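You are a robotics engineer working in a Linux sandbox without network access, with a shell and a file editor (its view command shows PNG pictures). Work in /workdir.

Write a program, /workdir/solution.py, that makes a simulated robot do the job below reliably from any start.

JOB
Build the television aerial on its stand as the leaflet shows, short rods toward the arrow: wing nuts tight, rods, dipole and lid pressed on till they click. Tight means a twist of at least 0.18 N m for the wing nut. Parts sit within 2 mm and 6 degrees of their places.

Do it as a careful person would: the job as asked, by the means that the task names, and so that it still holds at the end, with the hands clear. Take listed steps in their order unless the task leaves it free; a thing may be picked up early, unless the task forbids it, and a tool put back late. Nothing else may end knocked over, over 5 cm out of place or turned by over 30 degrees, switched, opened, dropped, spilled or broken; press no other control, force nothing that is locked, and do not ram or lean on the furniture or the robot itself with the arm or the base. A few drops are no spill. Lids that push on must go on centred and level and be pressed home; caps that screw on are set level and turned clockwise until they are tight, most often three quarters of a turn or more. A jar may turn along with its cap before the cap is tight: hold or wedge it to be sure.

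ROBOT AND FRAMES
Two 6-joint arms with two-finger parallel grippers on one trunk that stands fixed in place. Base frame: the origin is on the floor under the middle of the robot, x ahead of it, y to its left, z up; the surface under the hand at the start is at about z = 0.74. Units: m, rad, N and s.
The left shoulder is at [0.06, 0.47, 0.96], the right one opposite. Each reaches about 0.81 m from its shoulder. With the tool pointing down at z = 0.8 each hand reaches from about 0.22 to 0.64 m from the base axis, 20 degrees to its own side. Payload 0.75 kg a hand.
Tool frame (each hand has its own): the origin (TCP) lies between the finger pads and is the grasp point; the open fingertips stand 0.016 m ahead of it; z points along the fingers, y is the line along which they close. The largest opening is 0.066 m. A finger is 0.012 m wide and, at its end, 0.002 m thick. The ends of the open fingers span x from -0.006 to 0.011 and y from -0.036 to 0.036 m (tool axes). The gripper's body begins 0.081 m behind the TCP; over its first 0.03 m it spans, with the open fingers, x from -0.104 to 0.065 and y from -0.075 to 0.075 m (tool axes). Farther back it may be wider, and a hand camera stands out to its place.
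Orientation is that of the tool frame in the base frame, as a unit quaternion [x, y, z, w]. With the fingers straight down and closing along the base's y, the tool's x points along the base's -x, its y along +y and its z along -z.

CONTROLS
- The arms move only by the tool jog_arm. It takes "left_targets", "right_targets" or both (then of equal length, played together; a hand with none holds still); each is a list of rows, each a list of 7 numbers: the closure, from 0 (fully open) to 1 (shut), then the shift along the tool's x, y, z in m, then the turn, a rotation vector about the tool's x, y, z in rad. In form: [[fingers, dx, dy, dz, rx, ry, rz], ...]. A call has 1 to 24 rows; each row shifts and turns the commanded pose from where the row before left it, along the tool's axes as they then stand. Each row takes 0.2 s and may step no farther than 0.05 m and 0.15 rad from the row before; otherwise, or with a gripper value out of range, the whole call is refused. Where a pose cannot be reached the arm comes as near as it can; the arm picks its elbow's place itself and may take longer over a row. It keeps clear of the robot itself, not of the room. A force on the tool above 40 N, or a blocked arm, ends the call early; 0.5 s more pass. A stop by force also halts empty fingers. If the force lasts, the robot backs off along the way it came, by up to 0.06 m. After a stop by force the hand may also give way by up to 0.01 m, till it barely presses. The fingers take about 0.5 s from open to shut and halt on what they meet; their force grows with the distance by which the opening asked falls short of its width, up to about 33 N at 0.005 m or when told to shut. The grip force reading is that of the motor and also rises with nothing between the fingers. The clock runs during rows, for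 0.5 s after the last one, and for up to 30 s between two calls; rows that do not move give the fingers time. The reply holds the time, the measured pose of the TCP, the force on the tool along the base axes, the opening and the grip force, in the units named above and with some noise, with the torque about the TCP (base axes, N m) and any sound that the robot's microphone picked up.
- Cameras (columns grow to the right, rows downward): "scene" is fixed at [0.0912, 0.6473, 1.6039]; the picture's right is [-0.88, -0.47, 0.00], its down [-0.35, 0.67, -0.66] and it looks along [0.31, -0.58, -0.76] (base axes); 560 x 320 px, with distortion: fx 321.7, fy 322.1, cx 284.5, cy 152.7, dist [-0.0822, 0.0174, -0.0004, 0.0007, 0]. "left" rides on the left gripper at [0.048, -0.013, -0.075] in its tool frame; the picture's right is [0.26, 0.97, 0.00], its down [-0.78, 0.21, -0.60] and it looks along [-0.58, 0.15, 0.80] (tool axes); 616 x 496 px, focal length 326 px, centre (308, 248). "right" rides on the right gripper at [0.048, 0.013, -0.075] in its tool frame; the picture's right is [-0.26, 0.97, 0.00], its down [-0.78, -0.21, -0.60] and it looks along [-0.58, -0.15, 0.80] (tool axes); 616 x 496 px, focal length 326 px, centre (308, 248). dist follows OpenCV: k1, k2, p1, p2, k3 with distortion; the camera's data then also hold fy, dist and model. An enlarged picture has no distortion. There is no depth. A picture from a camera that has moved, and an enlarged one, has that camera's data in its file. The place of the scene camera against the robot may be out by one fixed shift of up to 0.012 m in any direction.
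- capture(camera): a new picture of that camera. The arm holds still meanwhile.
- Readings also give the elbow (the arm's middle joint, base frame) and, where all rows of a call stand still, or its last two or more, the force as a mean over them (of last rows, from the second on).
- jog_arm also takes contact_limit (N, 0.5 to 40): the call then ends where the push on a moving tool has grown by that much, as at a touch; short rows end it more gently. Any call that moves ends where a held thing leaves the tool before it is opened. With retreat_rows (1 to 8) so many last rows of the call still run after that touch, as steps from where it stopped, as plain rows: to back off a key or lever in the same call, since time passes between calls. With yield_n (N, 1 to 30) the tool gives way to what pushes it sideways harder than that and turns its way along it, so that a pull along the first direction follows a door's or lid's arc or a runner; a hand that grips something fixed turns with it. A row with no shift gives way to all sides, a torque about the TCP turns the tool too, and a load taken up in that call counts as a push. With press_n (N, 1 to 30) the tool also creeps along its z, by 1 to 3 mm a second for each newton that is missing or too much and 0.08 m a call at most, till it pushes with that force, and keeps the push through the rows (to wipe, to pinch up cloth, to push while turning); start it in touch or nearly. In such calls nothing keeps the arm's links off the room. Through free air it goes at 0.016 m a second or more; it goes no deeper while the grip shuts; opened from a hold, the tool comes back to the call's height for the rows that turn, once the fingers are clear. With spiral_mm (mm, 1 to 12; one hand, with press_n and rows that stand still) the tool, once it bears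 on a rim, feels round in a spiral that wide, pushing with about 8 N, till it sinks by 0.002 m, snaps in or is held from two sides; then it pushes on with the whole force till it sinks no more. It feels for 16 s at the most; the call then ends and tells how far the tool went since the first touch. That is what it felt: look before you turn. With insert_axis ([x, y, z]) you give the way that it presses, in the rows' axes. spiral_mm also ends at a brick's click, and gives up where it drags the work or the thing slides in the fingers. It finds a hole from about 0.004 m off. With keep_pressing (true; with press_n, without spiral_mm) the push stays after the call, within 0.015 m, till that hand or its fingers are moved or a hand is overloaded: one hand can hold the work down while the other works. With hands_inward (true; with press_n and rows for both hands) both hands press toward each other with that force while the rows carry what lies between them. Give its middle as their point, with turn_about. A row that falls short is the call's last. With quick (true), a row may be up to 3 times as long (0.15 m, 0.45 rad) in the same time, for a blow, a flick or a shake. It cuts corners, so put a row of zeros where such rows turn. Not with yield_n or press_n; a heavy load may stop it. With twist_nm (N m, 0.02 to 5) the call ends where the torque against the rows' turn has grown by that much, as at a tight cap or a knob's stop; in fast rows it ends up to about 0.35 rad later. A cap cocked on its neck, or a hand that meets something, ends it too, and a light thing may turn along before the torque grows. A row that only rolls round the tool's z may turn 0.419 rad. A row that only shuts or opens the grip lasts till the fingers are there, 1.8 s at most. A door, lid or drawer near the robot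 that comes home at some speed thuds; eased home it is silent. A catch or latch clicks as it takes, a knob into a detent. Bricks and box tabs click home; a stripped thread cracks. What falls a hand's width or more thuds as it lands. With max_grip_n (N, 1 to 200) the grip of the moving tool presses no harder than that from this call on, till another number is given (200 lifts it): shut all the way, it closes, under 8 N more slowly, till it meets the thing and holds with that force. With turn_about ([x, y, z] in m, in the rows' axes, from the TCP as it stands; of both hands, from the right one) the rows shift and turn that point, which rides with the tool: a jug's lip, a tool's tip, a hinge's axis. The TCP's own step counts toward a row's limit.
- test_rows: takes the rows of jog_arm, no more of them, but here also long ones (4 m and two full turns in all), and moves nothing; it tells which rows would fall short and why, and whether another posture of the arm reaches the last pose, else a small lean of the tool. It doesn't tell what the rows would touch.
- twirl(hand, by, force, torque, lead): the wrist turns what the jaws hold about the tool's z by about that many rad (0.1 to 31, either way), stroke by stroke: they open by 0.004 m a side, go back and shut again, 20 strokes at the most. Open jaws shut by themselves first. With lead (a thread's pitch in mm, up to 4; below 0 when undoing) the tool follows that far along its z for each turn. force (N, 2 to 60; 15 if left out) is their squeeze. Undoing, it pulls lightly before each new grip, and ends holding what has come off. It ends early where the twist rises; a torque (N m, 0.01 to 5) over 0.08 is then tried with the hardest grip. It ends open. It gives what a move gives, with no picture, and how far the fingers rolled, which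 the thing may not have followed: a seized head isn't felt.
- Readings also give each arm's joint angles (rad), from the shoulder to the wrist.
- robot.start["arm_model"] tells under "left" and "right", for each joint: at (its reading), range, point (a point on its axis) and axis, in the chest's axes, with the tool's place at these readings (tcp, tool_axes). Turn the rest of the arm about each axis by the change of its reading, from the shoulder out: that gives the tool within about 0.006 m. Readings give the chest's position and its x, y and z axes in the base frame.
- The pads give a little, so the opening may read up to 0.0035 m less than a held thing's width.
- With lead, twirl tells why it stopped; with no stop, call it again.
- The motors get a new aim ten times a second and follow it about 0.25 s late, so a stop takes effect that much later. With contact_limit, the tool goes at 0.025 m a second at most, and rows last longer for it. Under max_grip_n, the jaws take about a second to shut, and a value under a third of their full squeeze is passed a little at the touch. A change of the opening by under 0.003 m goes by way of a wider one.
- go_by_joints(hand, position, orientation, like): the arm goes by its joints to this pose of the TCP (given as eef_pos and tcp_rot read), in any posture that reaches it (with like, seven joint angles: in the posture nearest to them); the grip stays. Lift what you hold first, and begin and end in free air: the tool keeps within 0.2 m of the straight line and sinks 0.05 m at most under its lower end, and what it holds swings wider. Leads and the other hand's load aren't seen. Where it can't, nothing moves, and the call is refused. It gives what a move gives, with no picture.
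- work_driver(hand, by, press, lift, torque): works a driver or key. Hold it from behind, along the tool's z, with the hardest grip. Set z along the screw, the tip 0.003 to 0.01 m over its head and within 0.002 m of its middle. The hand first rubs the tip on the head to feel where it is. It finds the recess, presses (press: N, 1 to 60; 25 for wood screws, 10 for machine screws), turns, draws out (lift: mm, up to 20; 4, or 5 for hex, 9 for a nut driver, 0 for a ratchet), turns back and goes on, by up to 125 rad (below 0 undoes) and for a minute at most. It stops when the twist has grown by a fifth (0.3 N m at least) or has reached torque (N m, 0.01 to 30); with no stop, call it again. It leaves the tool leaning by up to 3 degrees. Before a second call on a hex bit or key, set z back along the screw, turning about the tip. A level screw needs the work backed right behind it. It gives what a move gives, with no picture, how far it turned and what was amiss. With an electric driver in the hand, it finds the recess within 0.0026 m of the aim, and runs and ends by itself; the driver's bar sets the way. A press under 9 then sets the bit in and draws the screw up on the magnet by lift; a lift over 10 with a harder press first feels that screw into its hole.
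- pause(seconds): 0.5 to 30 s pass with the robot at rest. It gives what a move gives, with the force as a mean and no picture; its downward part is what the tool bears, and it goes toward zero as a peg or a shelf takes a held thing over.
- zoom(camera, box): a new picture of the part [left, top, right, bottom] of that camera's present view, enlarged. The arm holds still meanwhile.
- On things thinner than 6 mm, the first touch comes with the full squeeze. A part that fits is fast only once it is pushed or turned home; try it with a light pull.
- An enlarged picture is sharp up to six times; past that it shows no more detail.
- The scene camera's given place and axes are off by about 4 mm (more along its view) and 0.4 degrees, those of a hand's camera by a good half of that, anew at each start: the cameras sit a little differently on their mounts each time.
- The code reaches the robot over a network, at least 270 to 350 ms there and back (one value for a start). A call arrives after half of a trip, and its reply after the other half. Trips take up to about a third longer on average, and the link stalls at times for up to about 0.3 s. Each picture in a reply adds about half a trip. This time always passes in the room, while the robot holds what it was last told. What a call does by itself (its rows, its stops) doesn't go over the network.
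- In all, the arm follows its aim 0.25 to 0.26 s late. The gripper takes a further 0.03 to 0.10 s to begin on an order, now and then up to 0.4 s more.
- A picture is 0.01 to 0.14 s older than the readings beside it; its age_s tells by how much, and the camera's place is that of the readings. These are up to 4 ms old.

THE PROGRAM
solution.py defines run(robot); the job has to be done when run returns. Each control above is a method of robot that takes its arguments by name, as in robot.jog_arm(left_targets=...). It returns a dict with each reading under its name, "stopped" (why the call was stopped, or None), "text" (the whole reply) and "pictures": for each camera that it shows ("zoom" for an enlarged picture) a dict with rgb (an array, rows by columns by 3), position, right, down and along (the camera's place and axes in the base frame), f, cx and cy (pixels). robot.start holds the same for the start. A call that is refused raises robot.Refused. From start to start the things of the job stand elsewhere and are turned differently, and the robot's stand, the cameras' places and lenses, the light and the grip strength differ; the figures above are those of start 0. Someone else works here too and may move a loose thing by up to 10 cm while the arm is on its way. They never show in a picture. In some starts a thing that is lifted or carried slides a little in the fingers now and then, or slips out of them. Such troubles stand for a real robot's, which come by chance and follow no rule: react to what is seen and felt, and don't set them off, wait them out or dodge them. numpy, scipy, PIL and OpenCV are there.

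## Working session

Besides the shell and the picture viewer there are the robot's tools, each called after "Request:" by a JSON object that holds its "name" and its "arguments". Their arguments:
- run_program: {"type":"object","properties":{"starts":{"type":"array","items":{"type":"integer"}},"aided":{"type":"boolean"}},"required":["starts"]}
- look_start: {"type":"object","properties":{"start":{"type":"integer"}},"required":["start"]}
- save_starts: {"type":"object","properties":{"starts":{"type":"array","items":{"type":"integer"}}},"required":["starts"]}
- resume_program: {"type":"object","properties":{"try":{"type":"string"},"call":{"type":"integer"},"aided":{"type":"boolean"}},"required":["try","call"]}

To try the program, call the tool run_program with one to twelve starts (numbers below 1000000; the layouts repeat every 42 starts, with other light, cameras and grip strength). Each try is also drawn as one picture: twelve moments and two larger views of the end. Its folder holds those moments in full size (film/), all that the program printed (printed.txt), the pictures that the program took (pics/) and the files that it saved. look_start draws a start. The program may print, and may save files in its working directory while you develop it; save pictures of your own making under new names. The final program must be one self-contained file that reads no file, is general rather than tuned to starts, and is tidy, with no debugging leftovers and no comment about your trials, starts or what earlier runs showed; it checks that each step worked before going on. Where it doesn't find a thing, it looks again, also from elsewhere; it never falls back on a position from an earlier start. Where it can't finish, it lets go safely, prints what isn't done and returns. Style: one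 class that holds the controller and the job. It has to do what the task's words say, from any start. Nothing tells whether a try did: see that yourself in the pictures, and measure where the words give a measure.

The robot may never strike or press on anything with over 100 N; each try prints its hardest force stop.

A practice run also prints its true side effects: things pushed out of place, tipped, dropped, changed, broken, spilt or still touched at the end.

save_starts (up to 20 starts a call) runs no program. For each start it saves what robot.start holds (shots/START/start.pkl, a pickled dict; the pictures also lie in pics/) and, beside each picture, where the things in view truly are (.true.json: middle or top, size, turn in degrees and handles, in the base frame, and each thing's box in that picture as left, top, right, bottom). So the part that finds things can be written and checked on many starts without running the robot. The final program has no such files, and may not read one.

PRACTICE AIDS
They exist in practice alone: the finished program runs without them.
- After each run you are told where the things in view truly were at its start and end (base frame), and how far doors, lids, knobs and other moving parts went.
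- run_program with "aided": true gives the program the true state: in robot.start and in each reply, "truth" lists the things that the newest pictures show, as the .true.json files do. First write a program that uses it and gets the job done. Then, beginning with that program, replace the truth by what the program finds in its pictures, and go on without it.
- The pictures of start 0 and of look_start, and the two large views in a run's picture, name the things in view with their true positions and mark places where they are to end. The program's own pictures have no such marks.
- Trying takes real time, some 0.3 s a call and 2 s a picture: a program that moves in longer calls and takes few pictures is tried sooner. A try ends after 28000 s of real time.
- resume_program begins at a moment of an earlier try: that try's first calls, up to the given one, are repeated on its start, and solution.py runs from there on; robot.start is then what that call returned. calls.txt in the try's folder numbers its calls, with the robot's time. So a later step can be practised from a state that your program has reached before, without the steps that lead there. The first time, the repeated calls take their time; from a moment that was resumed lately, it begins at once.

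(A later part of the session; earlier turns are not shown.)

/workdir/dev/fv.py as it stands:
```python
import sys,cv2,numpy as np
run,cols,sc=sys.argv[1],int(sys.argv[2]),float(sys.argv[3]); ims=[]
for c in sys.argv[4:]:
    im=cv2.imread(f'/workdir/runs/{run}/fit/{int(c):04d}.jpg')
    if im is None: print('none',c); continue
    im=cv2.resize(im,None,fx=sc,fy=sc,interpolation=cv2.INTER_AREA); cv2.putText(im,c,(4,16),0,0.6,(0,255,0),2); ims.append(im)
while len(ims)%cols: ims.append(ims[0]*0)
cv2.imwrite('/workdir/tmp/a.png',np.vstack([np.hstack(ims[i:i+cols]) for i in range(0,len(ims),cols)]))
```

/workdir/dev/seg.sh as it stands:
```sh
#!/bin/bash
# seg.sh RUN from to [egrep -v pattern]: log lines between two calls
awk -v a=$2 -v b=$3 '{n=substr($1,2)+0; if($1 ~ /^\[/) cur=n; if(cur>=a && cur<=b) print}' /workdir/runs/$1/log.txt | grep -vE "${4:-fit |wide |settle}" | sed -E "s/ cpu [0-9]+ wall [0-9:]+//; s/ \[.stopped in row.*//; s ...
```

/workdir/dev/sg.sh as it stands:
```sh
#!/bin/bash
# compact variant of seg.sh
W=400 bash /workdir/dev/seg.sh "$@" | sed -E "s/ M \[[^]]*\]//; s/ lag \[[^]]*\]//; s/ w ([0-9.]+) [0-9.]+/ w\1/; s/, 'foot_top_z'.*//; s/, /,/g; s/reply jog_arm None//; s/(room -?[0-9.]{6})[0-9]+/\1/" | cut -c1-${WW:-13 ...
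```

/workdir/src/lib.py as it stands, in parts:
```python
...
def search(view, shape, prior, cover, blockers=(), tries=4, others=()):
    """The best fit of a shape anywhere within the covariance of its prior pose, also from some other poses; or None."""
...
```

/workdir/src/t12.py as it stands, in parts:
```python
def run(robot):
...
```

```bash
cd /workdir; python3 dev/scr.py 041 2>&1 | cut -c1-200 | head -70
```

```text
041 10 293 nut 2 l c 2.9 room 3.5 lean 12 str 19 app 3 off 2.8 z -0.4 [502, 25] ok
041 10 424 nut 1 l c 0.3 room 4.0 lean 5 str 14 app 1 off 1.2 z -1.6 [505, 78] ok
041 10 568 nut 3 l c 0.4 room 2.5 lean 0 str 16 app 2 off 1.6 z -0.4 [506, 313] ok
041 23 206 nut 2 r c 4.0 room 4.7 lean 16 str 19 app 7 off 4.9 z 2.2 [511, -24] does not get tight
041 23 324 nut 2 r c 3.4 room 4.8 lean 14 str 1 app 1 off 5.3 z 8.3 [500, -10] ok
041 23 383 nut 1 l c 1.1 room 2.7 lean 10 str 28 app 6 off 3.0 z 0.5 [540, 38] does not get tight
041 23 506 nut 1 l c 4.3 room 4.7 lean 16 str 6 app 2 off 1.2 z 0.8 [534, 33] ok
041 23 619 nut 3 l c 0.6 room 2.2 lean 5 str 14 app 1 off 2.2 z -0.8 [555, 274] ok
041 24 303 nut 2 l c 2.5 room 4.0 lean 12 str 16 app 4 off 4.0 z -1.1 [511, 38] ok
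041 24 420 nut 1 l c 0.3 room 4.1 lean 5 str 14 app 1 off 2.0 z -1.0 [518, 90] ok
041 24 557 nut 3 l c 0.3 room 2.2 lean 5 str 13 app 1 off 0.5 z 0.0 [519, 325] ok
041 25 214 nut 3 l c 1.7 room 4.5 lean 10 str 13 app 1 off 1.6 z -0.1 [510, 44] ok
041 25 295 nut 1 l c 0.2 room 4.1 lean 5 str 13 app 1 off 2.2 z -0.3 [513, 92] ok
041 25 436 nut 2 l c 0.7 room 2.0 lean 5 str 14 app 1 off 1.1 z -0.1 [513, 336] ok
041 26 221 nut 1 l c 1.2 room 3.0 lean 10 str 14 app 1 off 2.8 z 2.8 [514, 66] s not where it was
041 26 265 nut 1 l c 4.2 room 3.5 lean 16 str 2 app 1 off 5.4 z 0.4 [534, 44] s not where it was
041 26 292 nut 1 l c 12.7 room 3.7 lean 25 str 65 app 7 off 3.9 z -3.0 [549, 15] does not get tight
041 26 501 nut 1 l c 12.7 room 3.9 lean 25 str 66 app 7 off 4.2 z -3.0 [549, 18] does not get tight
041 26 702 nut 1 l c 12.7 room 3.8 lean 25 str 67 app 7 off 4.0 z -2.8 [559, 22] does not get tight
041 26 1461 nut 2 l c 0.3 room 2.8 lean 0 str 13 app 1 off 2.3 z -1.1 [496, 238] ok
041 27 183 nut 2 r c 0.1 room 3.6 lean 5 str 14 app 1 off 2.3 z -0.6 [464, -47] ok
041 27 265 nut 1 r c 0.0 room 5.8 lean 0 str 13 app 1 off 2.0 z -0.9 [468, -103] ok
041 27 378 nut 3 l c 0.3 room 2.2 lean 5 str 13 app 1 off 2.2 z -0.9 [464, 187] ok
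041 28 185 nut 3 r c 7.2 room 5.3 lean 20 str 28 app 7 off 4.7 z -1.6 [555, -29] does not get tight
041 28 324 nut 3 r c 12.5 room 5.2 lean 25 str 20 app 7 off 5.6 z -2.3 [554, -44] does not get tight
041 28 454 nut 3 r c 7.1 room 5.2 lean 20 str 13 app 7 off 6.2 z -0.1 [565, -34] does not get tight
041 28 586 nut 3 r c 12.6 room 5.0 lean 25 str 14 app 7 off 6.5 z 0.8 [562, -37] does not get tight
041 28 734 nut 1 l c 7.7 room 5.0 lean 20 str 30 app 5 off 2.4 z 0.2 [563, 30] ok
041 28 898 nut 2 l c 0.8 room 7.5 lean 10 str 13 app 1 off 2.1 z -0.1 [624, 264] ok
041 29 206 nut 1 l c 4.1 room 3.2 lean 16 str 28 app 7 off 5.5 z -4.0 [545, 51] does not get tight
041 29 341 nut 1 l c 4.1 room 3.0 lean 16 str 4 app 2 off 5.4 z -1.9 [538, 58] ok
041 29 460 nut 2 l c 0.6 room 3.9 lean 5 str 15 app 2 off 3.8 z -6.1 [540, 118] ok
041 30 279 nut 1 l c 0.0 room 4.7 lean 0 str 14 app 1 off 4.2 z -0.4 [459, 100] ok
041 30 422 nut 3 l c 0.0 room 4.2 lean 0 str 13 app 1 off 3.1 z -0.5 [457, 146] ok
041 30 562 nut 2 l c 0.5 room 2.4 lean 5 str 13 app 1 off 2.1 z -1.0 [458, 385] ok
041 31 192 nut 3 l c 0.1 room 3.6 lean 5 str 13 app 1 off 2.1 z 0.1 [464, 45] ok
041 31 266 nut 2 l c 0.0 room 5.1 lean 0 str 13 app 1 off 1.6 z 0.1 [463, 99] ok
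041 31 403 nut 1 l c 0.4 room 2.6 lean 0 str 13 app 1 off 1.3 z 0.2 [480, 340] ok
041 32 225 nut 1 r c 2.5 room 5.0 lean 12 str 17 app 4 off 2.8 z -1.0 [501, -23] ok
041 32 419 nut 2 l c 1.3 room 2.5 lean 10 str 17 app 5 off 3.5 z -2.7 [483, 25] ok
041 32 625 nut 3 l c 0.3 room 2.3 lean 5 str 13 app 1 off 2.2 z -0.2 [427, 262] ok
041 33 269 nut 2 r c 2.1 room 4.2 lean 12 str 14 app 2 off 2.3 z 0.4 [510, -39] ok
041 33 377 nut 1 r c 0.2 room 4.2 lean 5 str 13 app 1 off 2.5 z -1.2 [512, -84] ok
041 33 542 nut 3 l c 0.2 room 2.4 lean 5 str 13 app 1 off 1.0 z -1.1 [503, 200] ok
```

```bash
cd /workdir; grep -hE "SLIDE|slid |CHECKPOINT|TRUTH.*stand" runs/041_start26/log.txt | head -40 | cut -c1-170
```

```text
[42] SLIDE 0
[42] CHECKPOINT survey t 132.6 cpu 33 wall 13:22:51
[107] CHECKPOINT hover boom t 278.7 cpu 50 wall 13:26:22
[150] CHECKPOINT set boom t 326.8 cpu 51 wall 13:27:23
[151] CHECKPOINT done boom t 326.8 cpu 52 wall 13:27:26
[170] CHECKPOINT hover clamp t 364.2 cpu 56 wall 13:28:00
[182] CHECKPOINT set clamp t 379.2 cpu 56 wall 13:28:12
[183] CHECKPOINT done clamp t 379.2 cpu 57 wall 13:28:14
[199] CHECKPOINT hover nut 1 t 411.3 cpu 61 wall 13:28:46
[221] CHECKPOINT set nut 1 t 437.0 cpu 62 wall 13:29:11
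[223]    TRUTH {'name': 'aerial stand', 'centre': [0.51, 0.067, 0.803], 'yaw': -90.0, 'tilt': 0, 'foot_top_z': [0.747, 0.859]}
[261]    TRUTH {'name': 'aerial stand', 'centre': [0.532, 0.045, 0.803], 'yaw': -89.0, 'tilt': 0, 'foot_top_z': [0.747, 0.859]}
[268]    TRUTH {'name': 'aerial stand', 'centre': [0.532, 0.045, 0.803], 'yaw': -89.0, 'tilt': 0, 'foot_top_z': [0.747, 0.859]}
[288]    TRUTH {'name': 'aerial stand', 'centre': [0.551, 0.025, 0.803], 'yaw': -89.0, 'tilt': 0, 'foot_top_z': [0.747, 0.859]}
[295]    TRUTH {'name': 'aerial stand', 'centre': [0.551, 0.025, 0.803], 'yaw': -89.0, 'tilt': 0, 'foot_top_z': [0.747, 0.859]}
[317]    TRUTH {'name': 'aerial stand', 'centre': [0.551, 0.025, 0.803], 'yaw': -89.0, 'tilt': 0, 'foot_top_z': [0.747, 0.859]}
[344]    TRUTH {'name': 'aerial stand', 'centre': [0.551, 0.025, 0.803], 'yaw': -89.0, 'tilt': 0, 'foot_top_z': [0.747, 0.859]}
[367]    TRUTH {'name': 'aerial stand', 'centre': [0.551, 0.025, 0.803], 'yaw': -89.0, 'tilt': 0, 'foot_top_z': [0.747, 0.859]}
[388]    TRUTH {'name': 'aerial stand', 'centre': [0.551, 0.025, 0.803], 'yaw': -89.0, 'tilt': 0, 'foot_top_z': [0.747, 0.859]}
[423]    TRUTH {'name': 'aerial stand', 'centre': [0.551, 0.025, 0.803], 'yaw': -89.0, 'tilt': 0, 'foot_top_z': [0.747, 0.859]}
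[480]    TRUTH {'name': 'aerial stand', 'centre': [0.551, 0.025, 0.803], 'yaw': -89.0, 'tilt': 0, 'foot_top_z': [0.747, 0.859]}
[501]    TRUTH {'name': 'aerial stand', 'centre': [0.551, 0.025, 0.803], 'yaw': -89.0, 'tilt': 0, 'foot_top_z': [0.747, 0.859]}
[503]    TRUTH {'name': 'aerial stand', 'centre': [0.551, 0.025, 0.803], 'yaw': -89.0, 'tilt': 0, 'foot_top_z': [0.747, 0.859]}
[519]    TRUTH {'name': 'aerial stand', 'centre': [0.552, 0.025, 0.803], 'yaw': -89.0, 'tilt': 0, 'foot_top_z': [0.747, 0.859]}
[568]    TRUTH {'name': 'aerial stand', 'centre': [0.552, 0.025, 0.803], 'yaw': -89.0, 'tilt': 0, 'foot_top_z': [0.747, 0.859]}
[587]    TRUTH {'name': 'aerial stand', 'centre': [0.552, 0.025, 0.803], 'yaw': -89.0, 'tilt': 0, 'foot_top_z': [0.747, 0.859]}
[610]    TRUTH {'name': 'aerial stand', 'centre': [0.552, 0.025, 0.803], 'yaw': -89.0, 'tilt': 0, 'foot_top_z': [0.747, 0.859]}
[623]    TRUTH {'name': 'aerial stand', 'centre': [0.552, 0.025, 0.803], 'yaw': -89.0, 'tilt': 0, 'foot_top_z': [0.747, 0.859]}
[651]    TRUTH {'name': 'aerial stand', 'centre': [0.551, 0.025, 0.803], 'yaw': -89.0, 'tilt': 0, 'foot_top_z': [0.747, 0.859]}
[702]    TRUTH {'name': 'aerial stand', 'centre': [0.551, 0.025, 0.803], 'yaw': -89.0, 'tilt': 0, 'foot_top_z': [0.747, 0.859]}
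[704]    TRUTH {'name': 'aerial stand', 'centre': [0.551, 0.025, 0.803], 'yaw': -89.0, 'tilt': 0, 'foot_top_z': [0.747, 0.859]}
[718]    TRUTH {'name': 'aerial stand', 'centre': [0.551, 0.025, 0.803], 'yaw': -89.0, 'tilt': 0, 'foot_top_z': [0.747, 0.859]}
[745]    TRUTH {'name': 'aerial stand', 'centre': [0.552, 0.025, 0.803], 'yaw': -89.0, 'tilt': 0, 'foot_top_z': [0.747, 0.859]}
[786]    TRUTH {'name': 'aerial stand', 'centre': [0.552, 0.025, 0.803], 'yaw': -89.0, 'tilt': 0, 'foot_top_z': [0.747, 0.859]}
[840]    TRUTH {'name': 'aerial stand', 'centre': [0.552, 0.024, 0.803], 'yaw': -89.0, 'tilt': 0, 'foot_top_z': [0.747, 0.859]}
[873]    TRUTH {'name': 'aerial stand', 'centre': [0.553, 0.025, 0.803], 'yaw': -89.0, 'tilt': 0, 'foot_top_z': [0.747, 0.859]}
[905]    TRUTH {'name': 'aerial stand', 'centre': [0.553, 0.025, 0.803], 'yaw': -89.0, 'tilt': 0, 'foot_top_z': [0.747, 0.859]}
[917]    TRUTH {'name': 'aerial stand', 'centre': [0.553, 0.024, 0.803], 'yaw': -89.0, 'tilt': 0, 'foot_top_z': [0.747, 0.859]}
[922]    TRUTH {'name': 'aerial stand', 'centre': [0.553, 0.024, 0.803], 'yaw': -89.0, 'tilt': 0, 'foot_top_z': [0.747, 0.859]}
[938]    TRUTH {'name': 'aerial stand', 'centre': [0.553, 0.024, 0.803], 'yaw': -89.0, 'tilt': 0, 'foot_top_z': [0.747, 0.859]}
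```

```bash
cd /workdir; WW=215 bash dev/sg.sh 041_start26 221 288 "fit |wide |TRUTH|travel" | head -130
```

```text
[221] CHECKPOINT set nut 1 t 437.0
[221] SCREW nut 1 left cost 1.2 room 3.0 lean 10
[223] NUT nut 1 5.9 False
[226] settle [0.2 -0.7 -2.2] [0.3 0.1 0.2]
[227] middle 10 [0.76 0.99 0.59 -0.04 1.39 0.11]
[229] stroke 0 twist 0.00 off [1. 1.5 1.2 1.6 -0.4 0.] F [3.6,-2.8,1.8] w0.0201 tool [510.7 55.3 872.4]
[230] back off [-0.5 0.9 5.6 -1.9 -0.5 -0.] F [-4.6,5.2,-1.0] w0.0424 tool [513.1 61.8 868.2]
[231] stroke 1 twist 0.01 off [2.2 0.8 -1.2 1.9 0. 0.] F [5.7,-4.9,3.3] w0.0203 tool [510.9 56.5 874.8]
[232] back off [-0.6 1.1 4. -2. -1. -0.] F [4.3,-2.8,0.6] w0.0425 tool [512.7 62. 869.7]
[233] stroke 2 twist 0.04 off [2.7 0.1 -3.8 2.2 -0.1 0.] F [2.1,0.1,2.1] w0.0205 tool [510.5 57.5 877.3]
[234] back off [1.2 0.2 -1.9 -1.8 -0.6 -0.] F [-2.4,1.8,-1.6] w0.0414 tool [512. 60.2 875.6]
[235] stroke 3 twist -0.01 off [2.8 -1.9 4.6 2.5 0.1 0.] F [8.0,-6.9,2.1] w0.0201 tool [510.8 58.9 868.8]
[236] back off [-0.2 -0.5 -1.2 -1.5 -0.9 -0.] F [-5.9,3.9,-0.9] w0.0421 tool [513.1 61.3 875.1]
[237] stroke 4 twist 0.03 off [2.6 -1.8 3.6 2.4 -0.3 0.] F [6.2,-3.6,2.7] w0.0204 tool [510.6 58.7 869.8]
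[238] back off [0.5 1.3 2. -2. -0.6 -0.] F [3.9,-4.6,0.8] w0.0426 tool [511.8 61.1 871.5]
[239] stroke 5 twist -0.01 off [-0.1 1.7 -3.9 1.8 -0.2 0.] F [-0.3,0.9,0.2] w0.0199 tool [509.1 54.7 877.3]
[240] back off [0.4 -1.5 -2.8 -1.5 -0.6 -0.] F [-0.6,0.4,-0.2] w0.0418 tool [513.6 60.5 876.8]
[241] stroke 6 twist 0.06 off [2.9 -2.4 4.6 2.5 0.1 0.] F [0.3,2.2,1.7] w0.02 tool [510.6 59.4 868.8]
[242] back off [1. 0.1 -1.7 -1.6 -0.8 -0.] F [-6.5,7.2,-1.5] w0.0419 tool [512.1 60.4 875.4]
[243] stroke 7 twist 0.03 off [2.8 -0.2 1.9 2. 0.1 0.] F [-0.3,1.3,1.9] w0.0201 tool [511.3 57.6 871.8]
[244] back off [-0.4 1. 2. -1.9 -0.8 -0.] F [-7.5,6.4,-0.9] w0.0421 tool [512.3 61.9 871.7]
[245] stroke 8 twist 0.02 off [-2.5 -1.8 6.3 2.3 -0.5 0.] F [6.8,-7.9,5.1] w0.0206 tool [506.9 55.8 866.6]
[246] back off [0.9 -0.9 -2.4 -1.2 -0.6 -0.] F [-7.6,7.9,-1.3] w0.0417 tool [513. 60.2 876.3]
[247] stroke 9 twist 0.04 off [1.8 0.8 -1.5 1.5 -0.1 0.] F [7.2,-5.8,9.3] w0.0199 tool [510.5 56.4 875.1]
[248] back off [0.7 -1.6 -2.2 -1.3 -0.5 -0.] F [-8.9,7.7,-0.6] w0.0421 tool [513.7 60.2 876.2]
[249] stroke 10 twist 0.01 off [0. -1.6 6.1 2.2 -0.2 0.] F [1.4,-1.1,0.6] w0.0203 tool [509. 57. 867.]
[250] back off [-0.5 1.5 3.4 -1.8 -0.9 -0.] F [-7.9,7.6,-1.4] w0.0423 tool [512.1 62.1 870.2]
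[251] stroke 11 twist 0.03 off [1.5 0.7 -0.5 1.6 -0. 0.] F [8.8,-6.6,7.2] w0.0204 tool [510.4 56.2 874.]
[252] back off [1.8 -1. -2.8 -1.2 -0.5 -0.] F [-5.3,5.2,-0.8] w0.0413 tool [512.7 59.4 876.7]
[253] stroke 12 twist 0.22 off [4. -2.1 5.1 2.1 -0.2 0.] F [-2.5,3.4,-3.7] w0.0236 tool [511.8 59.8 868.4]
[254] back off [-0.1 1.8 1.6 -1.9 -0.8 -0.] F [-6.7,5.8,-0.7] w0.0422 tool [511.5 61.9 871.9]
[255] stroke 13 twist 0.17 off [9. -5.6 4.4 3.2 0.1 0.] F [1.9,4.1,9.7] w0.0186 tool [513.7 65.6 869.3]
[256] relaxed F [-14.5,13.1,-3.0] w0.0196 tool [513.2 66.5 869.8]
[260] SETBACK RuntimeError('the boom is not where it was') 
[265] SCREW nut 1 left cost 4.2 room 3.5 lean 16
[268] NUT nut 1 -0.8 False
[271] settle [-1. -0.7 -2.3] [0. 0.3 -0.1]
[272] settle [-1.1 0.3 -3.2] [-0.3 0.4 0.2]
[273] settle [0.5 -1. 4.6] [-0.2 -0.3 0.2]
[274] settle [-1.1 1.4 -3.4] [-0.5 0.4 -0.2]
[276] middle 16 [0.74 1.02 0.51 0.05 1.31 0.12]
[278] stroke 0 twist 0.03 off [0.6 1.5 -4.6 1.5 -0.2 0.] F [-9.6,8.3,-0.2] w0.0214 tool [530.3 36.4 882.2]
[279] back off [-0.9 0.7 -0.4 -1.6 -0.6 -0.] F [-9.1,7.4,-1.2] w0.0415 tool [533.3 42.8 877.2]
[280] stroke 1 twist 0.13 off [7.8 -4.8 5.3 2.5 0.3 0.] F [1.9,1.8,4.5] w0.0205 tool [534.4 43.7 871.4]
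[281] relaxed F [6.3,-4.3,6.7] w0.0209 tool [533.8 44.6 870.]
[282] relaxed F [7.9,-7.2,3.5] w0.0211 tool [532.7 45.7 864.]
[287] SETBACK RuntimeError('the boom is not where it was') 
```

```bash
cd /workdir; sed -n '250,261p;276,287p' runs/041_start26/trace.txt | cut -c1-250; python3 dev/fv.py 041_start26 3 0.7 223 225 260 268 270 287
```

```text
250 jog_arm {'left_targets': 11, 'quick': True} 520.9 [0.5102, 0.0556, 0.8716] [0.756, 1.002, 0.0, 0.574, -0.037, 1.431, 2.002] [-7.9, 7.6, -1.4] [-0.07, -0.08, 0.01] 0.0423
251 jog_arm {'left_targets': 11, 'quick': True, 'twist_nm': 0.25} 524.3 [0.5063, 0.0504, 0.8751] [0.77, 1.0, 0.0, 0.569, -0.047, 1.433, -1.759] [8.8, -6.6, 7.2] [0.04, 0.08, 0.04] 0.0204
252 jog_arm {'left_targets': 11, 'quick': True} 527.5 [0.5107, 0.0528, 0.8782] [0.757, 1.002, 0.0, 0.553, -0.035, 1.438, 1.997] [-5.3, 5.2, -0.8] [-0.11, -0.07, 0.01] 0.0413
253 jog_arm {'left_targets': 11, 'quick': True, 'twist_nm': 0.25} 531.3 [0.5078, 0.0539, 0.8695] [0.763, 1.002, 0.0, 0.581, -0.045, 1.426, -1.761] [-2.5, 3.4, -3.7] [-0.16, -0.09, 0.2] 0.0236
254 jog_arm {'left_targets': 11, 'quick': True} 534.5 [0.5095, 0.0553, 0.8734] [0.756, 1.002, 0.0, 0.569, -0.035, 1.436, 1.995] [-6.7, 5.8, -0.7] [-0.16, -0.04, 0.0] 0.0422
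255 jog_arm {'left_targets': 11, 'quick': True, 'twist_nm': 0.25} 539.0 [0.5096, 0.0596, 0.8702] [0.756, 1.012, 0.0, 0.56, -0.052, 1.456, -1.756] [1.9, 4.1, 9.7] [0.03, 0.01, 0.18] 0.0186
256 jog_arm {'left_targets': 2} 540.3 [0.5092, 0.0604, 0.8707] [0.756, 1.026, 0.0, 0.529, -0.051, 1.484, -1.756] [-14.5, 13.1, -3.0] [-0.03, -0.09, -0.01] 0.0196
257 jog_arm {'left_targets': 1} 541.5 [0.5108, 0.0615, 0.8696] [0.754, 1.025, 0.0, 0.536, -0.056, 1.477, -1.749] [3.3, -1.1, 8.6] [0.0, -0.03, 0.06] 0.0399
258 jog_arm {'left_targets': 2} 542.8 [0.5079, 0.0612, 0.8892] [0.756, 0.997, 0.0, 0.525, -0.049, 1.508, -1.752] [-0.8, 1.1, -2.0] [-0.09, -0.12, 0.0] 0.0415
259 jog_arm {'left_targets': 10, 'quick': True} 545.6 [0.5048, 0.0487, 0.9106] [0.771, 0.953, 0.0, 0.543, -0.038, 1.473, 0.101] [-1.8, 2.7, -2.3] [-0.05, -0.09, 0.0] 0.0415
260 capture {'camera': 'left'} None None None None None None
261 capture {'camera': 'scene'} None
276 jog_arm {'left_targets': 1} 571.6 [0.5319, 0.029, 0.8849] [0.738, 1.025, 0.0, 0.511, 0.047, 1.307, 0.124] [0.9, -1.3, 2.4] [0.12, 0.11, 0.0] 0.0416
277 jog_arm {'left_targets': 4, 'quick': True} 573.2 [0.5283, 0.0282, 0.8762] [0.74, 1.028, 0.0, 0.532, 0.052, 1.297, -0.986] [1.6, -1.4, 0.6] [-0.09, -0.13, 0.01] 0.0416
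278 jog_arm {'left_targets': 3, 'quick': True, 'twist_nm': 0.25} 575.0 [0.5269, 0.0305, 0.8846] [0.74, 1.023, 0.0, 0.51, 0.049, 1.335, -1.775] [-9.6, 8.3, -0.2] [-0.07, -0.08, 0.03] 0.0214
279 jog_arm {'left_targets': 11, 'quick': True} 578.2 [0.532, 0.0365, 0.8802] [0.724, 1.025, 0.0, 0.52, 0.059, 1.325, 1.986] [-9.1, 7.4, -1.2] [-0.05, -0.11, 0.03] 0.0415
280 jog_arm {'left_targets': 11, 'quick': True, 'twist_nm': 0.25} 582.9 [0.531, 0.0378, 0.8737] [0.731, 1.033, 0.0, 0.524, 0.038, 1.326, -1.754] [1.9, 1.8, 4.5] [0.0, 0.02, 0.13] 0.0205
281 jog_arm {'left_targets': 2} 584.1 [0.5303, 0.0388, 0.8722] [0.73, 1.021, 0.0, 0.553, 0.038, 1.309, -1.756] [6.3, -4.3, 6.7] [0.08, 0.01, 0.0] 0.0209
282 jog_arm {'left_targets': 2} 585.4 [0.5293, 0.0398, 0.8663] [0.73, 1.021, 0.0, 0.572, 0.04, 1.297, -1.756] [7.9, -7.2, 3.5] [0.09, 0.02, 0.0] 0.0211
283 jog_arm {'left_targets': 1} 586.6 [0.5291, 0.0427, 0.8647] [0.728, 1.019, 0.0, 0.578, 0.037, 1.302, -1.752] [1.2, -0.9, 0.0] [0.02, 0.08, 0.02] 0.0418
284 jog_arm {'left_targets': 2} 587.8 [0.5269, 0.0451, 0.8962] [0.726, 0.962, 0.0, 0.588, 0.04, 1.333, -1.752] [8.4, -8.1, -0.1] [-0.08, -0.11, 0.01] 0.0421
285 jog_arm {'left_targets': 24, 'quick': True} 593.5 [0.5103, 0.0446, 0.9589] [0.74, 0.846, 0.0, 0.607, 0.054, 1.398, 0.117] [-8.2, 7.7, -3.3] [-0.03, -0.12, 0.01] 0.0421
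286 jog_arm {'left_targets': 4, 'quick': True} 595.1 [0.5234, 0.0325, 0.9146] [0.74, 0.962, 0.0, 0.534, 0.052, 1.351, 0.119] [0.1, 0.7, 2.0] [0.08, 0.05, 0.01] 0.0421
287 capture {'camera': 'left'} None None None None None None
```

View /workdir/tmp/a.png

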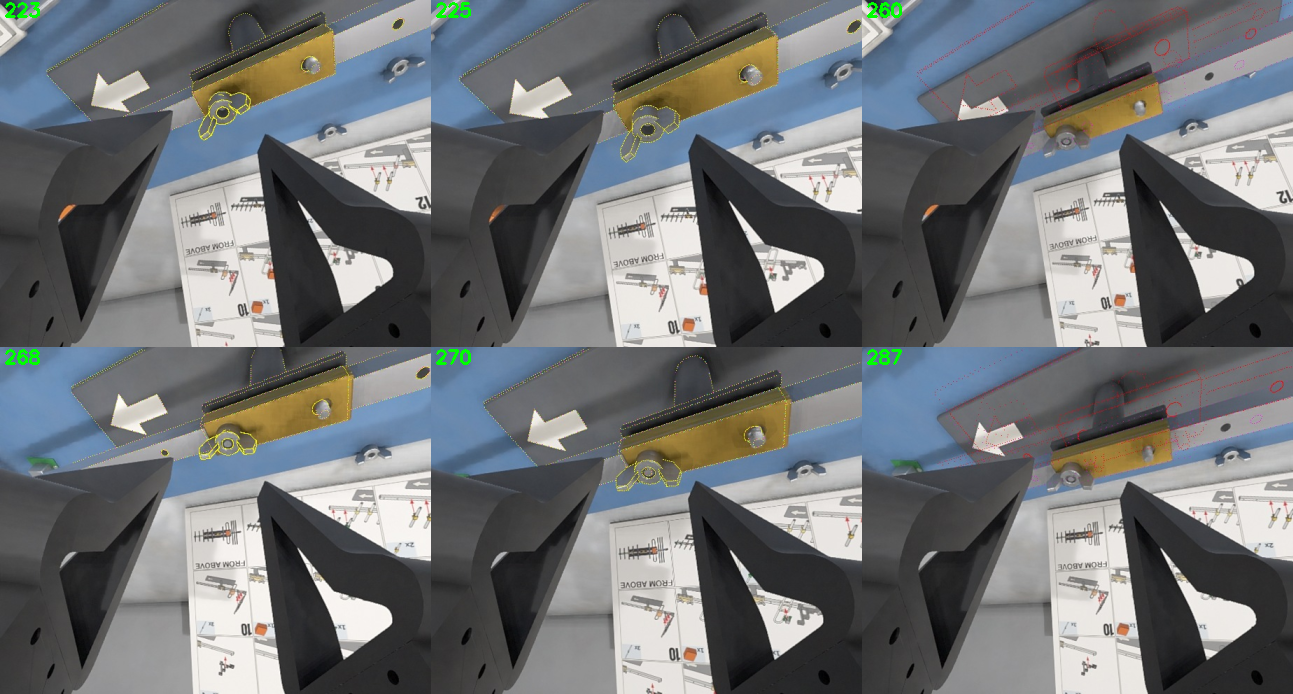

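```bash
cd /workdir; f() { grep -hE "^\[[0-9]+\] +(stroke|tighten|NUT|middle|RESYNC|SCREW)|torque" runs/$1/log.txt | awk -F'[][]' -v a=$2 -v b=$3 '$2>=a && $2<=b' | sed -E 's/ M \[.*\] w/ w/; s/ lag.*//; s/ +/ /g; s/reply jog_arm (.{30}).*/STOP \1/' | cut -c1-120; }; f 041_start23 206 340; f 041_start29 240 360
```

```text
[206] SCREW nut 2 right cost 4.0 room 4.7 lean 16
[211] NUT nut 2 5.9 False
[217] middle 16 [ 0.8 0.98 0.6 0.07 1.23 -0.12]
[219] stroke 0 twist 0.02 off [ 2.8 -0.8 1. 0.6 0.3 0. ] F [-7.9, -5.0, -1.3] w 0.0213 0.7
[221] stroke 1 twist 0.09 off [ 4.4 -2. 1.7 0.9 0.3 0. ] F [4.3, 6.4, 5.2] w 0.0213 0.6
[223] stroke 2 twist -0.00 off [ 2.3 -1.1 -1.2 1. 0.2 0. ] F [-5.7, -4.0, -1.6] w 0.0212 0.9
[225] stroke 3 twist 0.03 off [ 2.6 -0.5 -0.7 1. 0.1 0. ] F [5.2, 7.0, 3.8] w 0.0215 0.7
[227] stroke 4 twist 0.02 off [ 2.5 -1.6 -0.8 1.1 0. 0. ] F [-4.4, -2.4, 1.2] w 0.0211 0.7
[229] stroke 5 twist 0.07 off [ 2.9 -2.2 2.2 1.1 -0.1 0. ] F [6.6, 9.7, 6.8] w 0.0217 1.4
[231] stroke 6 twist 0.06 off [ 2.2 -2.3 3.8 0.9 0. 0. ] F [-2.4, 0.2, -0.6] w 0.0221 0.9
[233] stroke 7 twist 0.05 off [ 4.1 -5. 8.5 1.5 0.1 0. ] F [-5.4, -3.9, -1.0] w 0.0214 0.6
[235] stroke 8 twist 0.06 off [ 3.8 -3.1 4.5 1.3 0.4 0. ] F [1.6, 5.2, 1.7] w 0.0214 1.3
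[237] stroke 9 twist 0.04 off [ 3.2 -2.5 3.2 1.1 0.2 0. ] F [3.8, 6.0, 3.9] w 0.021 0.0
[239] stroke 10 twist -0.01 off [ 3.3 -3.9 6. 1.3 0.2 0. ] F [-5.1, -3.1, 0.4] w 0.0215 2.1
[241] stroke 11 twist 0.02 off [ 0.8 -3.5 4.1 1.3 0.1 0. ] F [-7.1, -6.6, -1.3] w 0.0211 0.1
[243] stroke 12 twist 0.01 off [-17.1 3.6 0.9 0.2 -1. 0. ] F [0.2, -6.8, 1.7] w 0.0203 0.1
[248] NUT nut 2 -0.9 False
[253] middle 16 [ 0.8 0.99 0.6 0.07 1.25 -0.12]
[255] stroke 0 twist 0.12 off [20.3 -9.2 5. 1.6 1.6 0. ] F [-3.3, 9.0, -1.1] w 0.0209 0.1
[260] NUT nut 2 -0.7 False
[265] middle 16 [ 0.8 1. 0.57 0.07 1.26 -0.12]
[267] stroke 0 twist 0.18 off [20.3 -9.2 9.7 2.4 1.2 0. ] F [-2.6, 10.4, 3.6] w 0.0207 0.2
[272] NUT nut 2 -0.9 False
[277] middle 16 [ 0.8 1.01 0.56 0.07 1.27 -0.12]
[279] stroke 0 twist 0.21 off [21.3 -7.7 6.2 2.1 1.6 0. ] F [-2.0, 9.6, 6.5] w 0.021 0.0
[284] NUT nut 2 -0.5 False
[292] middle 16 [ 0.8 1.01 0.55 0.06 1.28 -0.12]
[294] stroke 0 twist 0.08 off [-14.8 4. 1.8 0.4 -0.8 0. ] F [7.5, -1.9, 5.5] w 0.0213 0.3
[299] NUT nut 2 -0.4 False
[307] middle 16 [ 0.8 1. 0.56 0.07 1.27 -0.12]
[309] stroke 0 twist 0.07 off [-13.9 3. -4. 0. -1. 0. ] F [1.1, -5.9, -3.2] w 0.0209 0.1
[314] NUT nut 2 -1.0 False
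[318] middle 16 [ 0.8 1.02 0.55 0.07 1.28 -0.11]
[320] stroke 0 twist 0.07 off [-14.2 3. -0.9 1.2 -1.2 0. ] F [10.5, 2.4, 2.5] w 0.0207 0.2
[324] SCREW nut 2 right cost 3.4 room 4.8 lean 14
[327] NUT nut 2 -0.1 False
[334] middle 15 [ 0.8 1.03 0.52 0.07 1.29 -0.11]
[336] STOP stopped in row 6 (right hand):
[336] stroke 0 twist 0.04 off [ 5.1 -1.4 8.3 -0.3 -0. 0. ] F [1.5, 1.5, 0.6] w 0.02 0.2
[337] tighten twist 0.65 at 1.01 off [ 4.5 -1.5 7.5 -0.2 -0.3 0. ] F [-1.2, -1.9, 5.4] w 0.0155 10.6
[241] stroke 2 twist 0.01 off [ -1.4 9.1 -11.7 0.5 -0.1 0. ] F [6.0, -6.1, 7.5] w 0.0217 0.1
[247] NUT nut 1 3.3 False
[254] middle 17 [0.69 1.03 0.5 0.1 1.3 0.11]
[256] stroke 0 twist 0.02 off [-1.3 3.8 -3.1 0.9 -0.2 0. ] F [-0.3, -0.7, -1.6] w 0.0216 1.9
[258] stroke 1 twist 0.02 off [-2.8 6. -6.5 0.8 -0.5 0. ] F [-0.1, -1.8, 7.7] w 0.0211 0.3
[260] stroke 2 twist 0.01 off [ 2.2 2.5 -3.8 1.5 -0.2 0. ] F [-8.3, 7.0, -1.4] w 0.0211 0.1
[262] stroke 3 twist 0.02 off [-0.2 4.8 -8.2 1.2 -0.1 0. ] F [-5.7, 5.8, -1.3] w 0.0211 0.0
[264] stroke 4 twist -0.03 off [ 0.2 7. -11.5 0.9 -0.3 0. ] F [-1.3, 0.5, -0.9] w 0.0213 0.0
[266] stroke 5 twist -0.00 off [-7.4 7.7 -9.8 0.9 -0.8 0. ] F [2.5, -3.3, 1.4] w 0.0213 0.0
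[272] NUT nut 1 1.0 False
[276] middle 17 [0.69 1.03 0.51 0.09 1.29 0.12]
[278] stroke 0 twist 0.02 off [-4.3 5.2 -2.3 0.7 -0.6 0. ] F [0.6, -1.9, 2.2] w 0.0212 0.0
[280] stroke 1 twist 0.03 off [-1.6 2.4 2.5 1.3 -0.3 0. ] F [3.2, -3.1, 1.0] w 0.0222 3.2
[282] stroke 2 twist 0.00 off [-1.2 3. -1. 1.5 -0.1 0. ] F [-3.4, 2.1, -0.5] w 0.0215 0.5
[284] stroke 3 twist -0.01 off [-0. 5.5 -4.6 1. -0.2 0. ] F [6.0, -5.4, 1.8] w 0.0214 0.4
[286] stroke 4 twist 0.07 off [-4.7 4. -4.5 1.5 -0.5 0. ] F [3.4, -4.4, 6.9] w 0.0204 0.1
[288] stroke 5 twist 0.08 off [-5.2 4.3 -4.2 1.4 -0.7 0. ] F [2.4, -4.8, 4.2] w 0.0215 1.5
[290] stroke 6 twist -0.03 off [-1.2 3.1 -1.7 1.5 -0.4 0. ] F [4.0, -3.9, -0.7] w 0.0219 1.6
[292] stroke 7 twist 0.06 off [ 1.9 0.8 0.7 1.9 -0. 0. ] F [5.0, -1.7, 3.8] w 0.0215 0.6
[294] stroke 8 twist -0.00 off [-1.4 3.7 -5.8 1.6 -0.3 0. ] F [-1.5, 0.7, 0.1] w 0.0214 0.1
[296] stroke 9 twist -0.00 off [ 1.3 5.4 -8.2 1.3 -0.1 0. ] F [1.5, -0.9, -1.0] w 0.0213 0.1
[298] stroke 10 twist -0.03 off [ 1.5 8.1 -12.2 0.7 -0.1 0. ] F [1.4, -1.9, 1.0] w 0.0215 0.0
[304] NUT nut 1 0.1 False
[309] middle 17 [0.69 1.03 0.49 0.09 1.31 0.12]
[311] stroke 0 twist 0.04 off [-11.1 2. -3.2 1.9 -1.6 0. ] F [0.3, -4.7, 7.4] w 0.0211 0.1
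[317] NUT nut 1 0.4 False
[321] middle 17 [0.69 1.02 0.54 0.09 1.27 0.12]
[323] stroke 0 twist 0.04 off [11. -2.4 0.7 2.1 0.2 0. ] F [7.6, -1.3, 8.5] w 0.0209 0.0
[329] NUT nut 1 -1.3 False
[333] middle 17 [0.69 1.02 0.52 0.09 1.28 0.12]
[335] STOP stopped in row 6 (left hand): 
[335] stroke 0 twist 0.01 off [1.7 1.3 1.8 0.9 0.3 0. ] F [2.0, -2.1, 0.1] w 0.0213 0.1
[336] tighten twist 0.38 at 1.52 off [ 1.8 1.7 -0.8 1.1 0.3 0. ] F [1.0, -0.5, 3.3] w 0.0161 11.1
[337] tighten twist 0.68 at 1.60 off [ 1.7 1.7 -0.9 1.2 0.1 0. ] F [-4.5, 2.8, 0.0] w 0.0171 17.4
[341] SCREW nut 1 left cost 4.1 room 3.0 lean 16
[343] NUT nut 1 -0.8 False
[348] middle 17 [0.69 1.03 0.53 0.09 1.28 0.12]
[350] stroke 0 twist 0.23 off [ 5.5 -0.9 2. 1.9 -0.1 0. ] F [-2.4, 5.3, -2.4] w 0.0248 10.9
[352] STOP stopped in row 5 (left hand): 
[352] stroke 1 twist -0.01 off [ 4.1 -3.4 -3.2 -0.5 0. -0. ] F [6.4, -5.7, 4.3] w 0.0209 0.3
[353] tighten twist 0.01 at -1.24 off [ 1.4 -5.6 -8.9 0. 0. -0. ] F [-8.7, 7.1, -1.4] w 0.0133 0.0
[354] tighten twist 0.01 at -1.13 off [ 0.3 -3.9 -5. -0. -0.1 -0. ] F [-9.0, 6.6, -1.5] w 0.0133 0.1
[355] tighten twist 0.03 at -1.02 off [-0.4 -4.4 -4.6 0. -0.1 -0. ] F [3.9, -3.4, 0.8] w 0.0133 0.1
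[356] tighten twist -0.01 at -0.91 off [-1.2 -3.4 -3.9 0.1 -0.1 -0. ] F [-7.2, 5.6, -1.5] w 0.0134 0.3
[357] tighten twist -0.00 at -0.80 off [-2.4 -4.1 -6.6 0.3 -0.4 -0. ] F [-9.0, 7.7, -1.5] w 0.0133 0.0
[358] tighten twist 0.04 at -0.69 off [-2.4 -3.5 -3.7 0.4 -0.5 -0. ] F [6.0, -5.1, 5.5] w 0.0133 0.2
[359] tighten twist 0.02 at -0.57 off [-2.5 -2.8 -3.9 0.3 -0.5 -0. ] F [-6.6, 4.6, 0.7] w 0.0134 0.4
[360] tighten twist 0.04 at -0.47 off [-3. -2.5 -3.9 0.3 -0.6 -0. ] F [2.1, -1.6, 6.9] w 0.0133 0.0
```

```bash
cd /workdir; grep -n "nut" src/c_parts.py | head; grep -n "def finger_shape" -A14 src/c_parts.py; grep -n "^PAD\|PAD =" src/*.py | grep -v lib.py; grep -n "def nut_shape" -A8 src/c_parts.py
```

```text
34:def nut_shape():
80:    'stand': stand_shape(), 'boom': boom_shape(), 'clamp': clamp_shape(), 'nut': nut_shape(), 'bracket': bracket_shape(),
70:def finger_shape(s, apart=0.0):
71-    """A finger in the tool's frame, on side s and that many mm from the middle."""
72-    tip, root, knuckle, carrier = [(x0, x1, s * (apart + y0), s * (apart + y1), z) for x0, x1, y0, y1, z in (
73-        (-1.5, 8.6, 0.2, 1.7, 15.7), (-17.5, 17.5, 4.5, 22.2, -30), (-27, 28, 6.4, 25, -42), (-33, 29, 8.3, 25, -62))]
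74-    return loft(tip, root) + loft(root, knuckle, w=0) + loft(knuckle, carrier, w=0)
75-
76-
77-STEPS = ((-4.5, 25), (19.5, 59), (43.4, 93))
78-ROD_LENGTHS = {'reflector': 139, 'red': 84, 'yellow': 74, 'green': 64}
79-SHAPES = {kind: assemble(pieces) for kind, pieces in {
80-    'stand': stand_shape(), 'boom': boom_shape(), 'clamp': clamp_shape(), 'nut': nut_shape(), 'bracket': bracket_shape(),
81-    'dipole': dipole_shape(), 'balun': balun_shape(), 'lid': lid_shape(),
82-    **{kind: rod_shape(half) for kind, half in ROD_LENGTHS.items()}}.items()}
83-FINGERS = {s: assemble(finger_shape(s)) for s in (-1, 1)}
84-TABLE, MAT, MAT_SIZE, WORK_AREA = 0.740, 0.747, np.array([0.36, 0.9]), np.array([0.33, 0.72])
src/a_base.py:145:PAD = np.array([3.5, 0, 12]) * MM
src/t1.py:1:PAD = np.array([3.5, 0, 12]) * MM
34:def nut_shape():
35-    wing = [(5.3, 0), (12.25, 4.5), (16, 12.2), (14.5, 19), (9.35, 19), (5.3, 9.5)]
36-    return (tube((0, 0, 0), (0, 0, 9), 7.26) + ring((0, 0, 9), 3.3) + ring((0, 0, 0), 3.3, (0, 0, -1))
37-            + [p for s in (-1, 1) for p in prism([(s * x, z) for x, z in wing], -1.5, 1.5, 'y')])
38-
39-
40-def bracket_shape():
41-    pieces = box(-24.6, 25.4, -7.4, 7.4, 9.5, 13) + ring((-44.5, 0, 13), 3.5, w=2)
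42-    for x0, x1 in ((-55.5, -24.6), (25.4, 43.3)):
```

```bash
cd /workdir; cat > tmp/d.py <<'EOF'
import sys,re,subprocess,math
rows=[]
for r in ('036','037','038','039','040','041'):
    for l in subprocess.run(['python3','dev/scr.py',r],capture_output=True,text=True).stdout.split('\n'):
        m=re.search(r' ([lr]) c .*lean (\d+) str (\d+) app (\d+).*\[(-?\d+), (-?\d+)\] (.*)',l)
        if m:
            x,y=int(m[5]),int(m[6]); d=math.hypot(x-60,y-(470 if m[1]=='l' else -470))
            if d>590: rows.append((r,round(d),l.split()[1],m[1],'lean',m[2],'str',m[3],'app',m[4],m[7][:12]))
for r in sorted(rows): print(*r)
EOF
python3 tmp/d.py; ls runs/038_start2 | head; grep -n "def stroke" -A12 runs/038_start2/*.py 2>/dev/null | head -30; ls dev
```

```text
036 598 12 l lean 15 str 13 app 1 ok
036 601 7 l lean 10 str 15 app 1 ok
036 605 15 r lean 15 str 13 app 1 ok
036 609 9 r lean 15 str 14 app 2 ok
036 613 19 l lean 15 str 15 app 2 ok
036 618 1 l lean 15 str 14 app 1 ok
036 618 5 r lean 15 str 15 app 1 ok
036 623 15 l lean 20 str 21 app 3 ok
036 644 0 l lean 25 str 32 app 4 ok
036 646 1 r lean 25 str 22 app 5 ok
037 591 14 r lean 15 str 18 app 2 ok
037 601 12 l lean 15 str 14 app 2 ok
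037 601 15 r lean 15 str 16 app 1 ok
037 605 0 l lean 15 str 15 app 1 ok
037 606 10 l lean 15 str 20 app 1 ?
037 606 7 l lean 15 str 17 app 1 ok
037 611 15 l lean 15 str 16 app 2 ok
037 611 9 r lean 15 str 16 app 2 ok
037 614 19 l lean 15 str 14 app 1 ok
037 614 5 r lean 15 str 1 app 1 ok
037 615 5 r lean 15 str 33 app 7 does not get
037 622 1 l lean 20 str 16 app 3 ok
037 630 14 l lean 25 str 19 app 4 ok
037 633 10 l lean 25 str 7 app 5 does not get
037 634 1 r lean 20 str 1 app 1 ok
037 637 10 l lean 20 str 3 app 3 ok
037 638 0 r lean 20 str 49 app 5 does not get
037 641 0 l lean 25 str 2 app 1 s not where 
037 641 10 l lean 25 str 29 app 7 does not get
037 644 0 l lean 25 str 7 app 7 does not get
037 644 1 r lean 25 str 44 app 5 s not where 
037 647 0 l lean 25 str 16 app 7 does not get
037 647 0 l lean 25 str 18 app 7 does not get
037 661 0 r lean 25 str 1 app 1 ok
037 670 0 r lean 25 str 68 app 5 ce is out of
037 681 0 r lean 30 str 31 app 2 ce is out of
038 599 12 l lean 15 str 13 app 1 ok
038 601 6 l lean 15 str 16 app 2 ok
038 603 9 r lean 15 str 17 app 3 ok
038 604 0 r lean 15 str 13 app 1 ok
038 604 15 r lean 15 str 13 app 1 ok
038 609 15 l lean 15 str 13 app 1 ok
038 612 10 l lean 15 str 16 app 1 ok
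038 618 8 l lean 20 str 18 app 6 ok
038 641 22 r lean 20 str 46 app 7 does not get
038 643 10 r lean 25 str 18 app 6 ok
038 644 10 r lean 25 str 17 app 7 does not get
038 645 1 l lean 25 str 20 app 2 ok
038 647 0 r lean 25 str 8 app 6 does not get
038 647 22 l lean 25 str 22 app 7 does not get
038 647 22 r lean 25 str 35 app 7 does not get
038 648 1 r lean 25 str 42 app 7 does not get
038 649 0 r lean 25 str 7 app 7 does not get
038 649 0 r lean 25 str 7 app 7 does not get
038 649 22 l lean 25 str 34 app 5 ok
038 651 0 r lean 25 str 9 app 7 does not get
038 652 0 r lean 25 str 7 app 7 does not get
038 656 1 r lean 25 str 25 app 7 does not get
038 656 22 r lean 25 str 30 app 7 does not get
038 663 0 l lean 25 str 62 app 7 does not get
038 664 22 r lean 25 str 27 app 7 does not get
038 666 1 l lean 25 str 154 app 7 does not get
038 667 1 r lean 30 str 14 app 7 does not get
038 672 1 r lean 30 str 8 app 7 does not get
038 673 1 r lean 30 str 10 app 7 does not get
038 673 22 r lean 30 str 14 app 7 does not get
038 676 22 r lean 30 str 33 app 7 does not get
040 610 8 l lean 15 str 14 app 1 ok
040 642 0 l lean 25 str 61 app 7 does not get
040 645 10 l lean 25 str 20 app 7 does not get
040 648 0 l lean 25 str 5 app 1 ?
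040 650 10 l lean 25 str 59 app 7 ?
040 663 22 r lean 25 str 61 app 7 does not get
040 682 22 r lean 30 str 31 app 2 ?
041 593 10 l lean 5 str 14 app 1 ok
041 594 33 r lean 5 str 13 app 1 ok
041 595 24 l lean 5 str 14 app 1 ok
041 595 29 l lean 5 str 15 app 2 ok
041 600 28 l lean 10 str 13 app 1 ok
041 608 26 l lean 10 str 14 app 1 s not where 
041 614 32 l lean 10 str 17 app 5 ok
041 620 25 l lean 10 str 13 app 1 ok
041 623 33 r lean 12 str 14 app 2 ok
041 625 24 l lean 12 str 16 app 4 ok
041 627 10 l lean 12 str 19 app 3 ok
041 628 32 r lean 12 str 17 app 4 ok
041 631 29 l lean 16 str 4 app 2 ok
041 634 23 r lean 16 str 19 app 7 does not get
041 637 23 r lean 14 str 1 app 1 ok
041 637 26 l lean 16 str 2 app 1 s not where 
041 641 29 l lean 16 str 28 app 7 does not get
041 645 23 l lean 16 str 6 app 2 ok
041 646 23 l lean 10 str 28 app 6 does not get
041 652 28 r lean 25 str 20 app 7 does not get
041 663 28 r lean 20 str 28 app 7 does not get
041 663 28 r lean 25 str 14 app 7 does not get
041 666 26 l lean 25 str 66 app 7 does not get
041 667 28 r lean 20 str 13 app 7 does not get
041 668 26 l lean 25 str 65 app 7 does not get
041 668 28 l lean 20 str 30 app 5 ok
041 671 26 l lean 25 str 67 app 7 does not get
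calls.txt
film.png
fit
log.txt
printed.txt
solution.py
state
survey.pkl
trace.txt
2190:    def stroke(self, hand, middle, end, width, **options):
2191-        """Sets the fingers and then rolls them about their middle to that angle. Returns why that was stopped, if it was.
2192-
2193-        Only open fingers are brought back on their line: what holds others off it would fling them the other way."""
2194-        start = offset(middle, self.pose(hand))[5]
2195-        path = self.through(hand, [rolled(middle, a) for a in np.linspace(start, end, int(abs(end - start) / 0.4) + 2)], np.inf)
2196-        aims = [self.aim[hand]] + self.aims_along(hand, path[1:], None if self.width(hand) > CLEAR - 0.005 else path[0])
2197-        return self.jog(hand, aims, 1 - width / OPENING, quick=True, **options)
2198-
2199-    def twist(self, hand):
2200-        """The torque with which the wrist turns clockwise."""
2201-        return -float(self.pose(hand)[:3, 2] @ self.reply[hand + '_ft_torque'])
2202-
P.json
c1.py
c2.py
e1.py
e2.py
ed.py
ex.py
exp1.py
exp2.py
exp3.py
exp4.py
exp5.py
fo.py
fo2.py
fv.py
hand.py
k1.py
k2.py
k3.py
k4.py
k5.py
kin.py
layouts.py
lint.py
look1.py
low.py
m1.py
m2.py
m3.py
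m4.py
m5.py
mont.py
n1.py
ns1.py
ns2.py
p1.py
p2.py
p3.py
p4.py
p5.py
p6.py
pk.py
pk2.py
pk3.py
pk4.py
pk5.py
plan.py
plot.py
pops.py
pops2.py
pv.py
q1.py
q2.py
r31.py
r31b.py
s1.py
s10.py
s1all.sh
s2.py
s3.py
s4.py
s5.py
s6.py
s7.py
s8.py
s9.py
scr.py
seg.sh
sg.sh
shapes.py
sheet.py
story.sh
sw.py
sw2.py
sw3.py
sw4.py
tk.py
tk2.py
tk3.py
tk4.py
tk5.py
tk6.py
tk7.py
tool.py
tr1.py
tr2.py
tr3.py
tr4.py
tr5.py
vis.py
w1.py
w2.py
```

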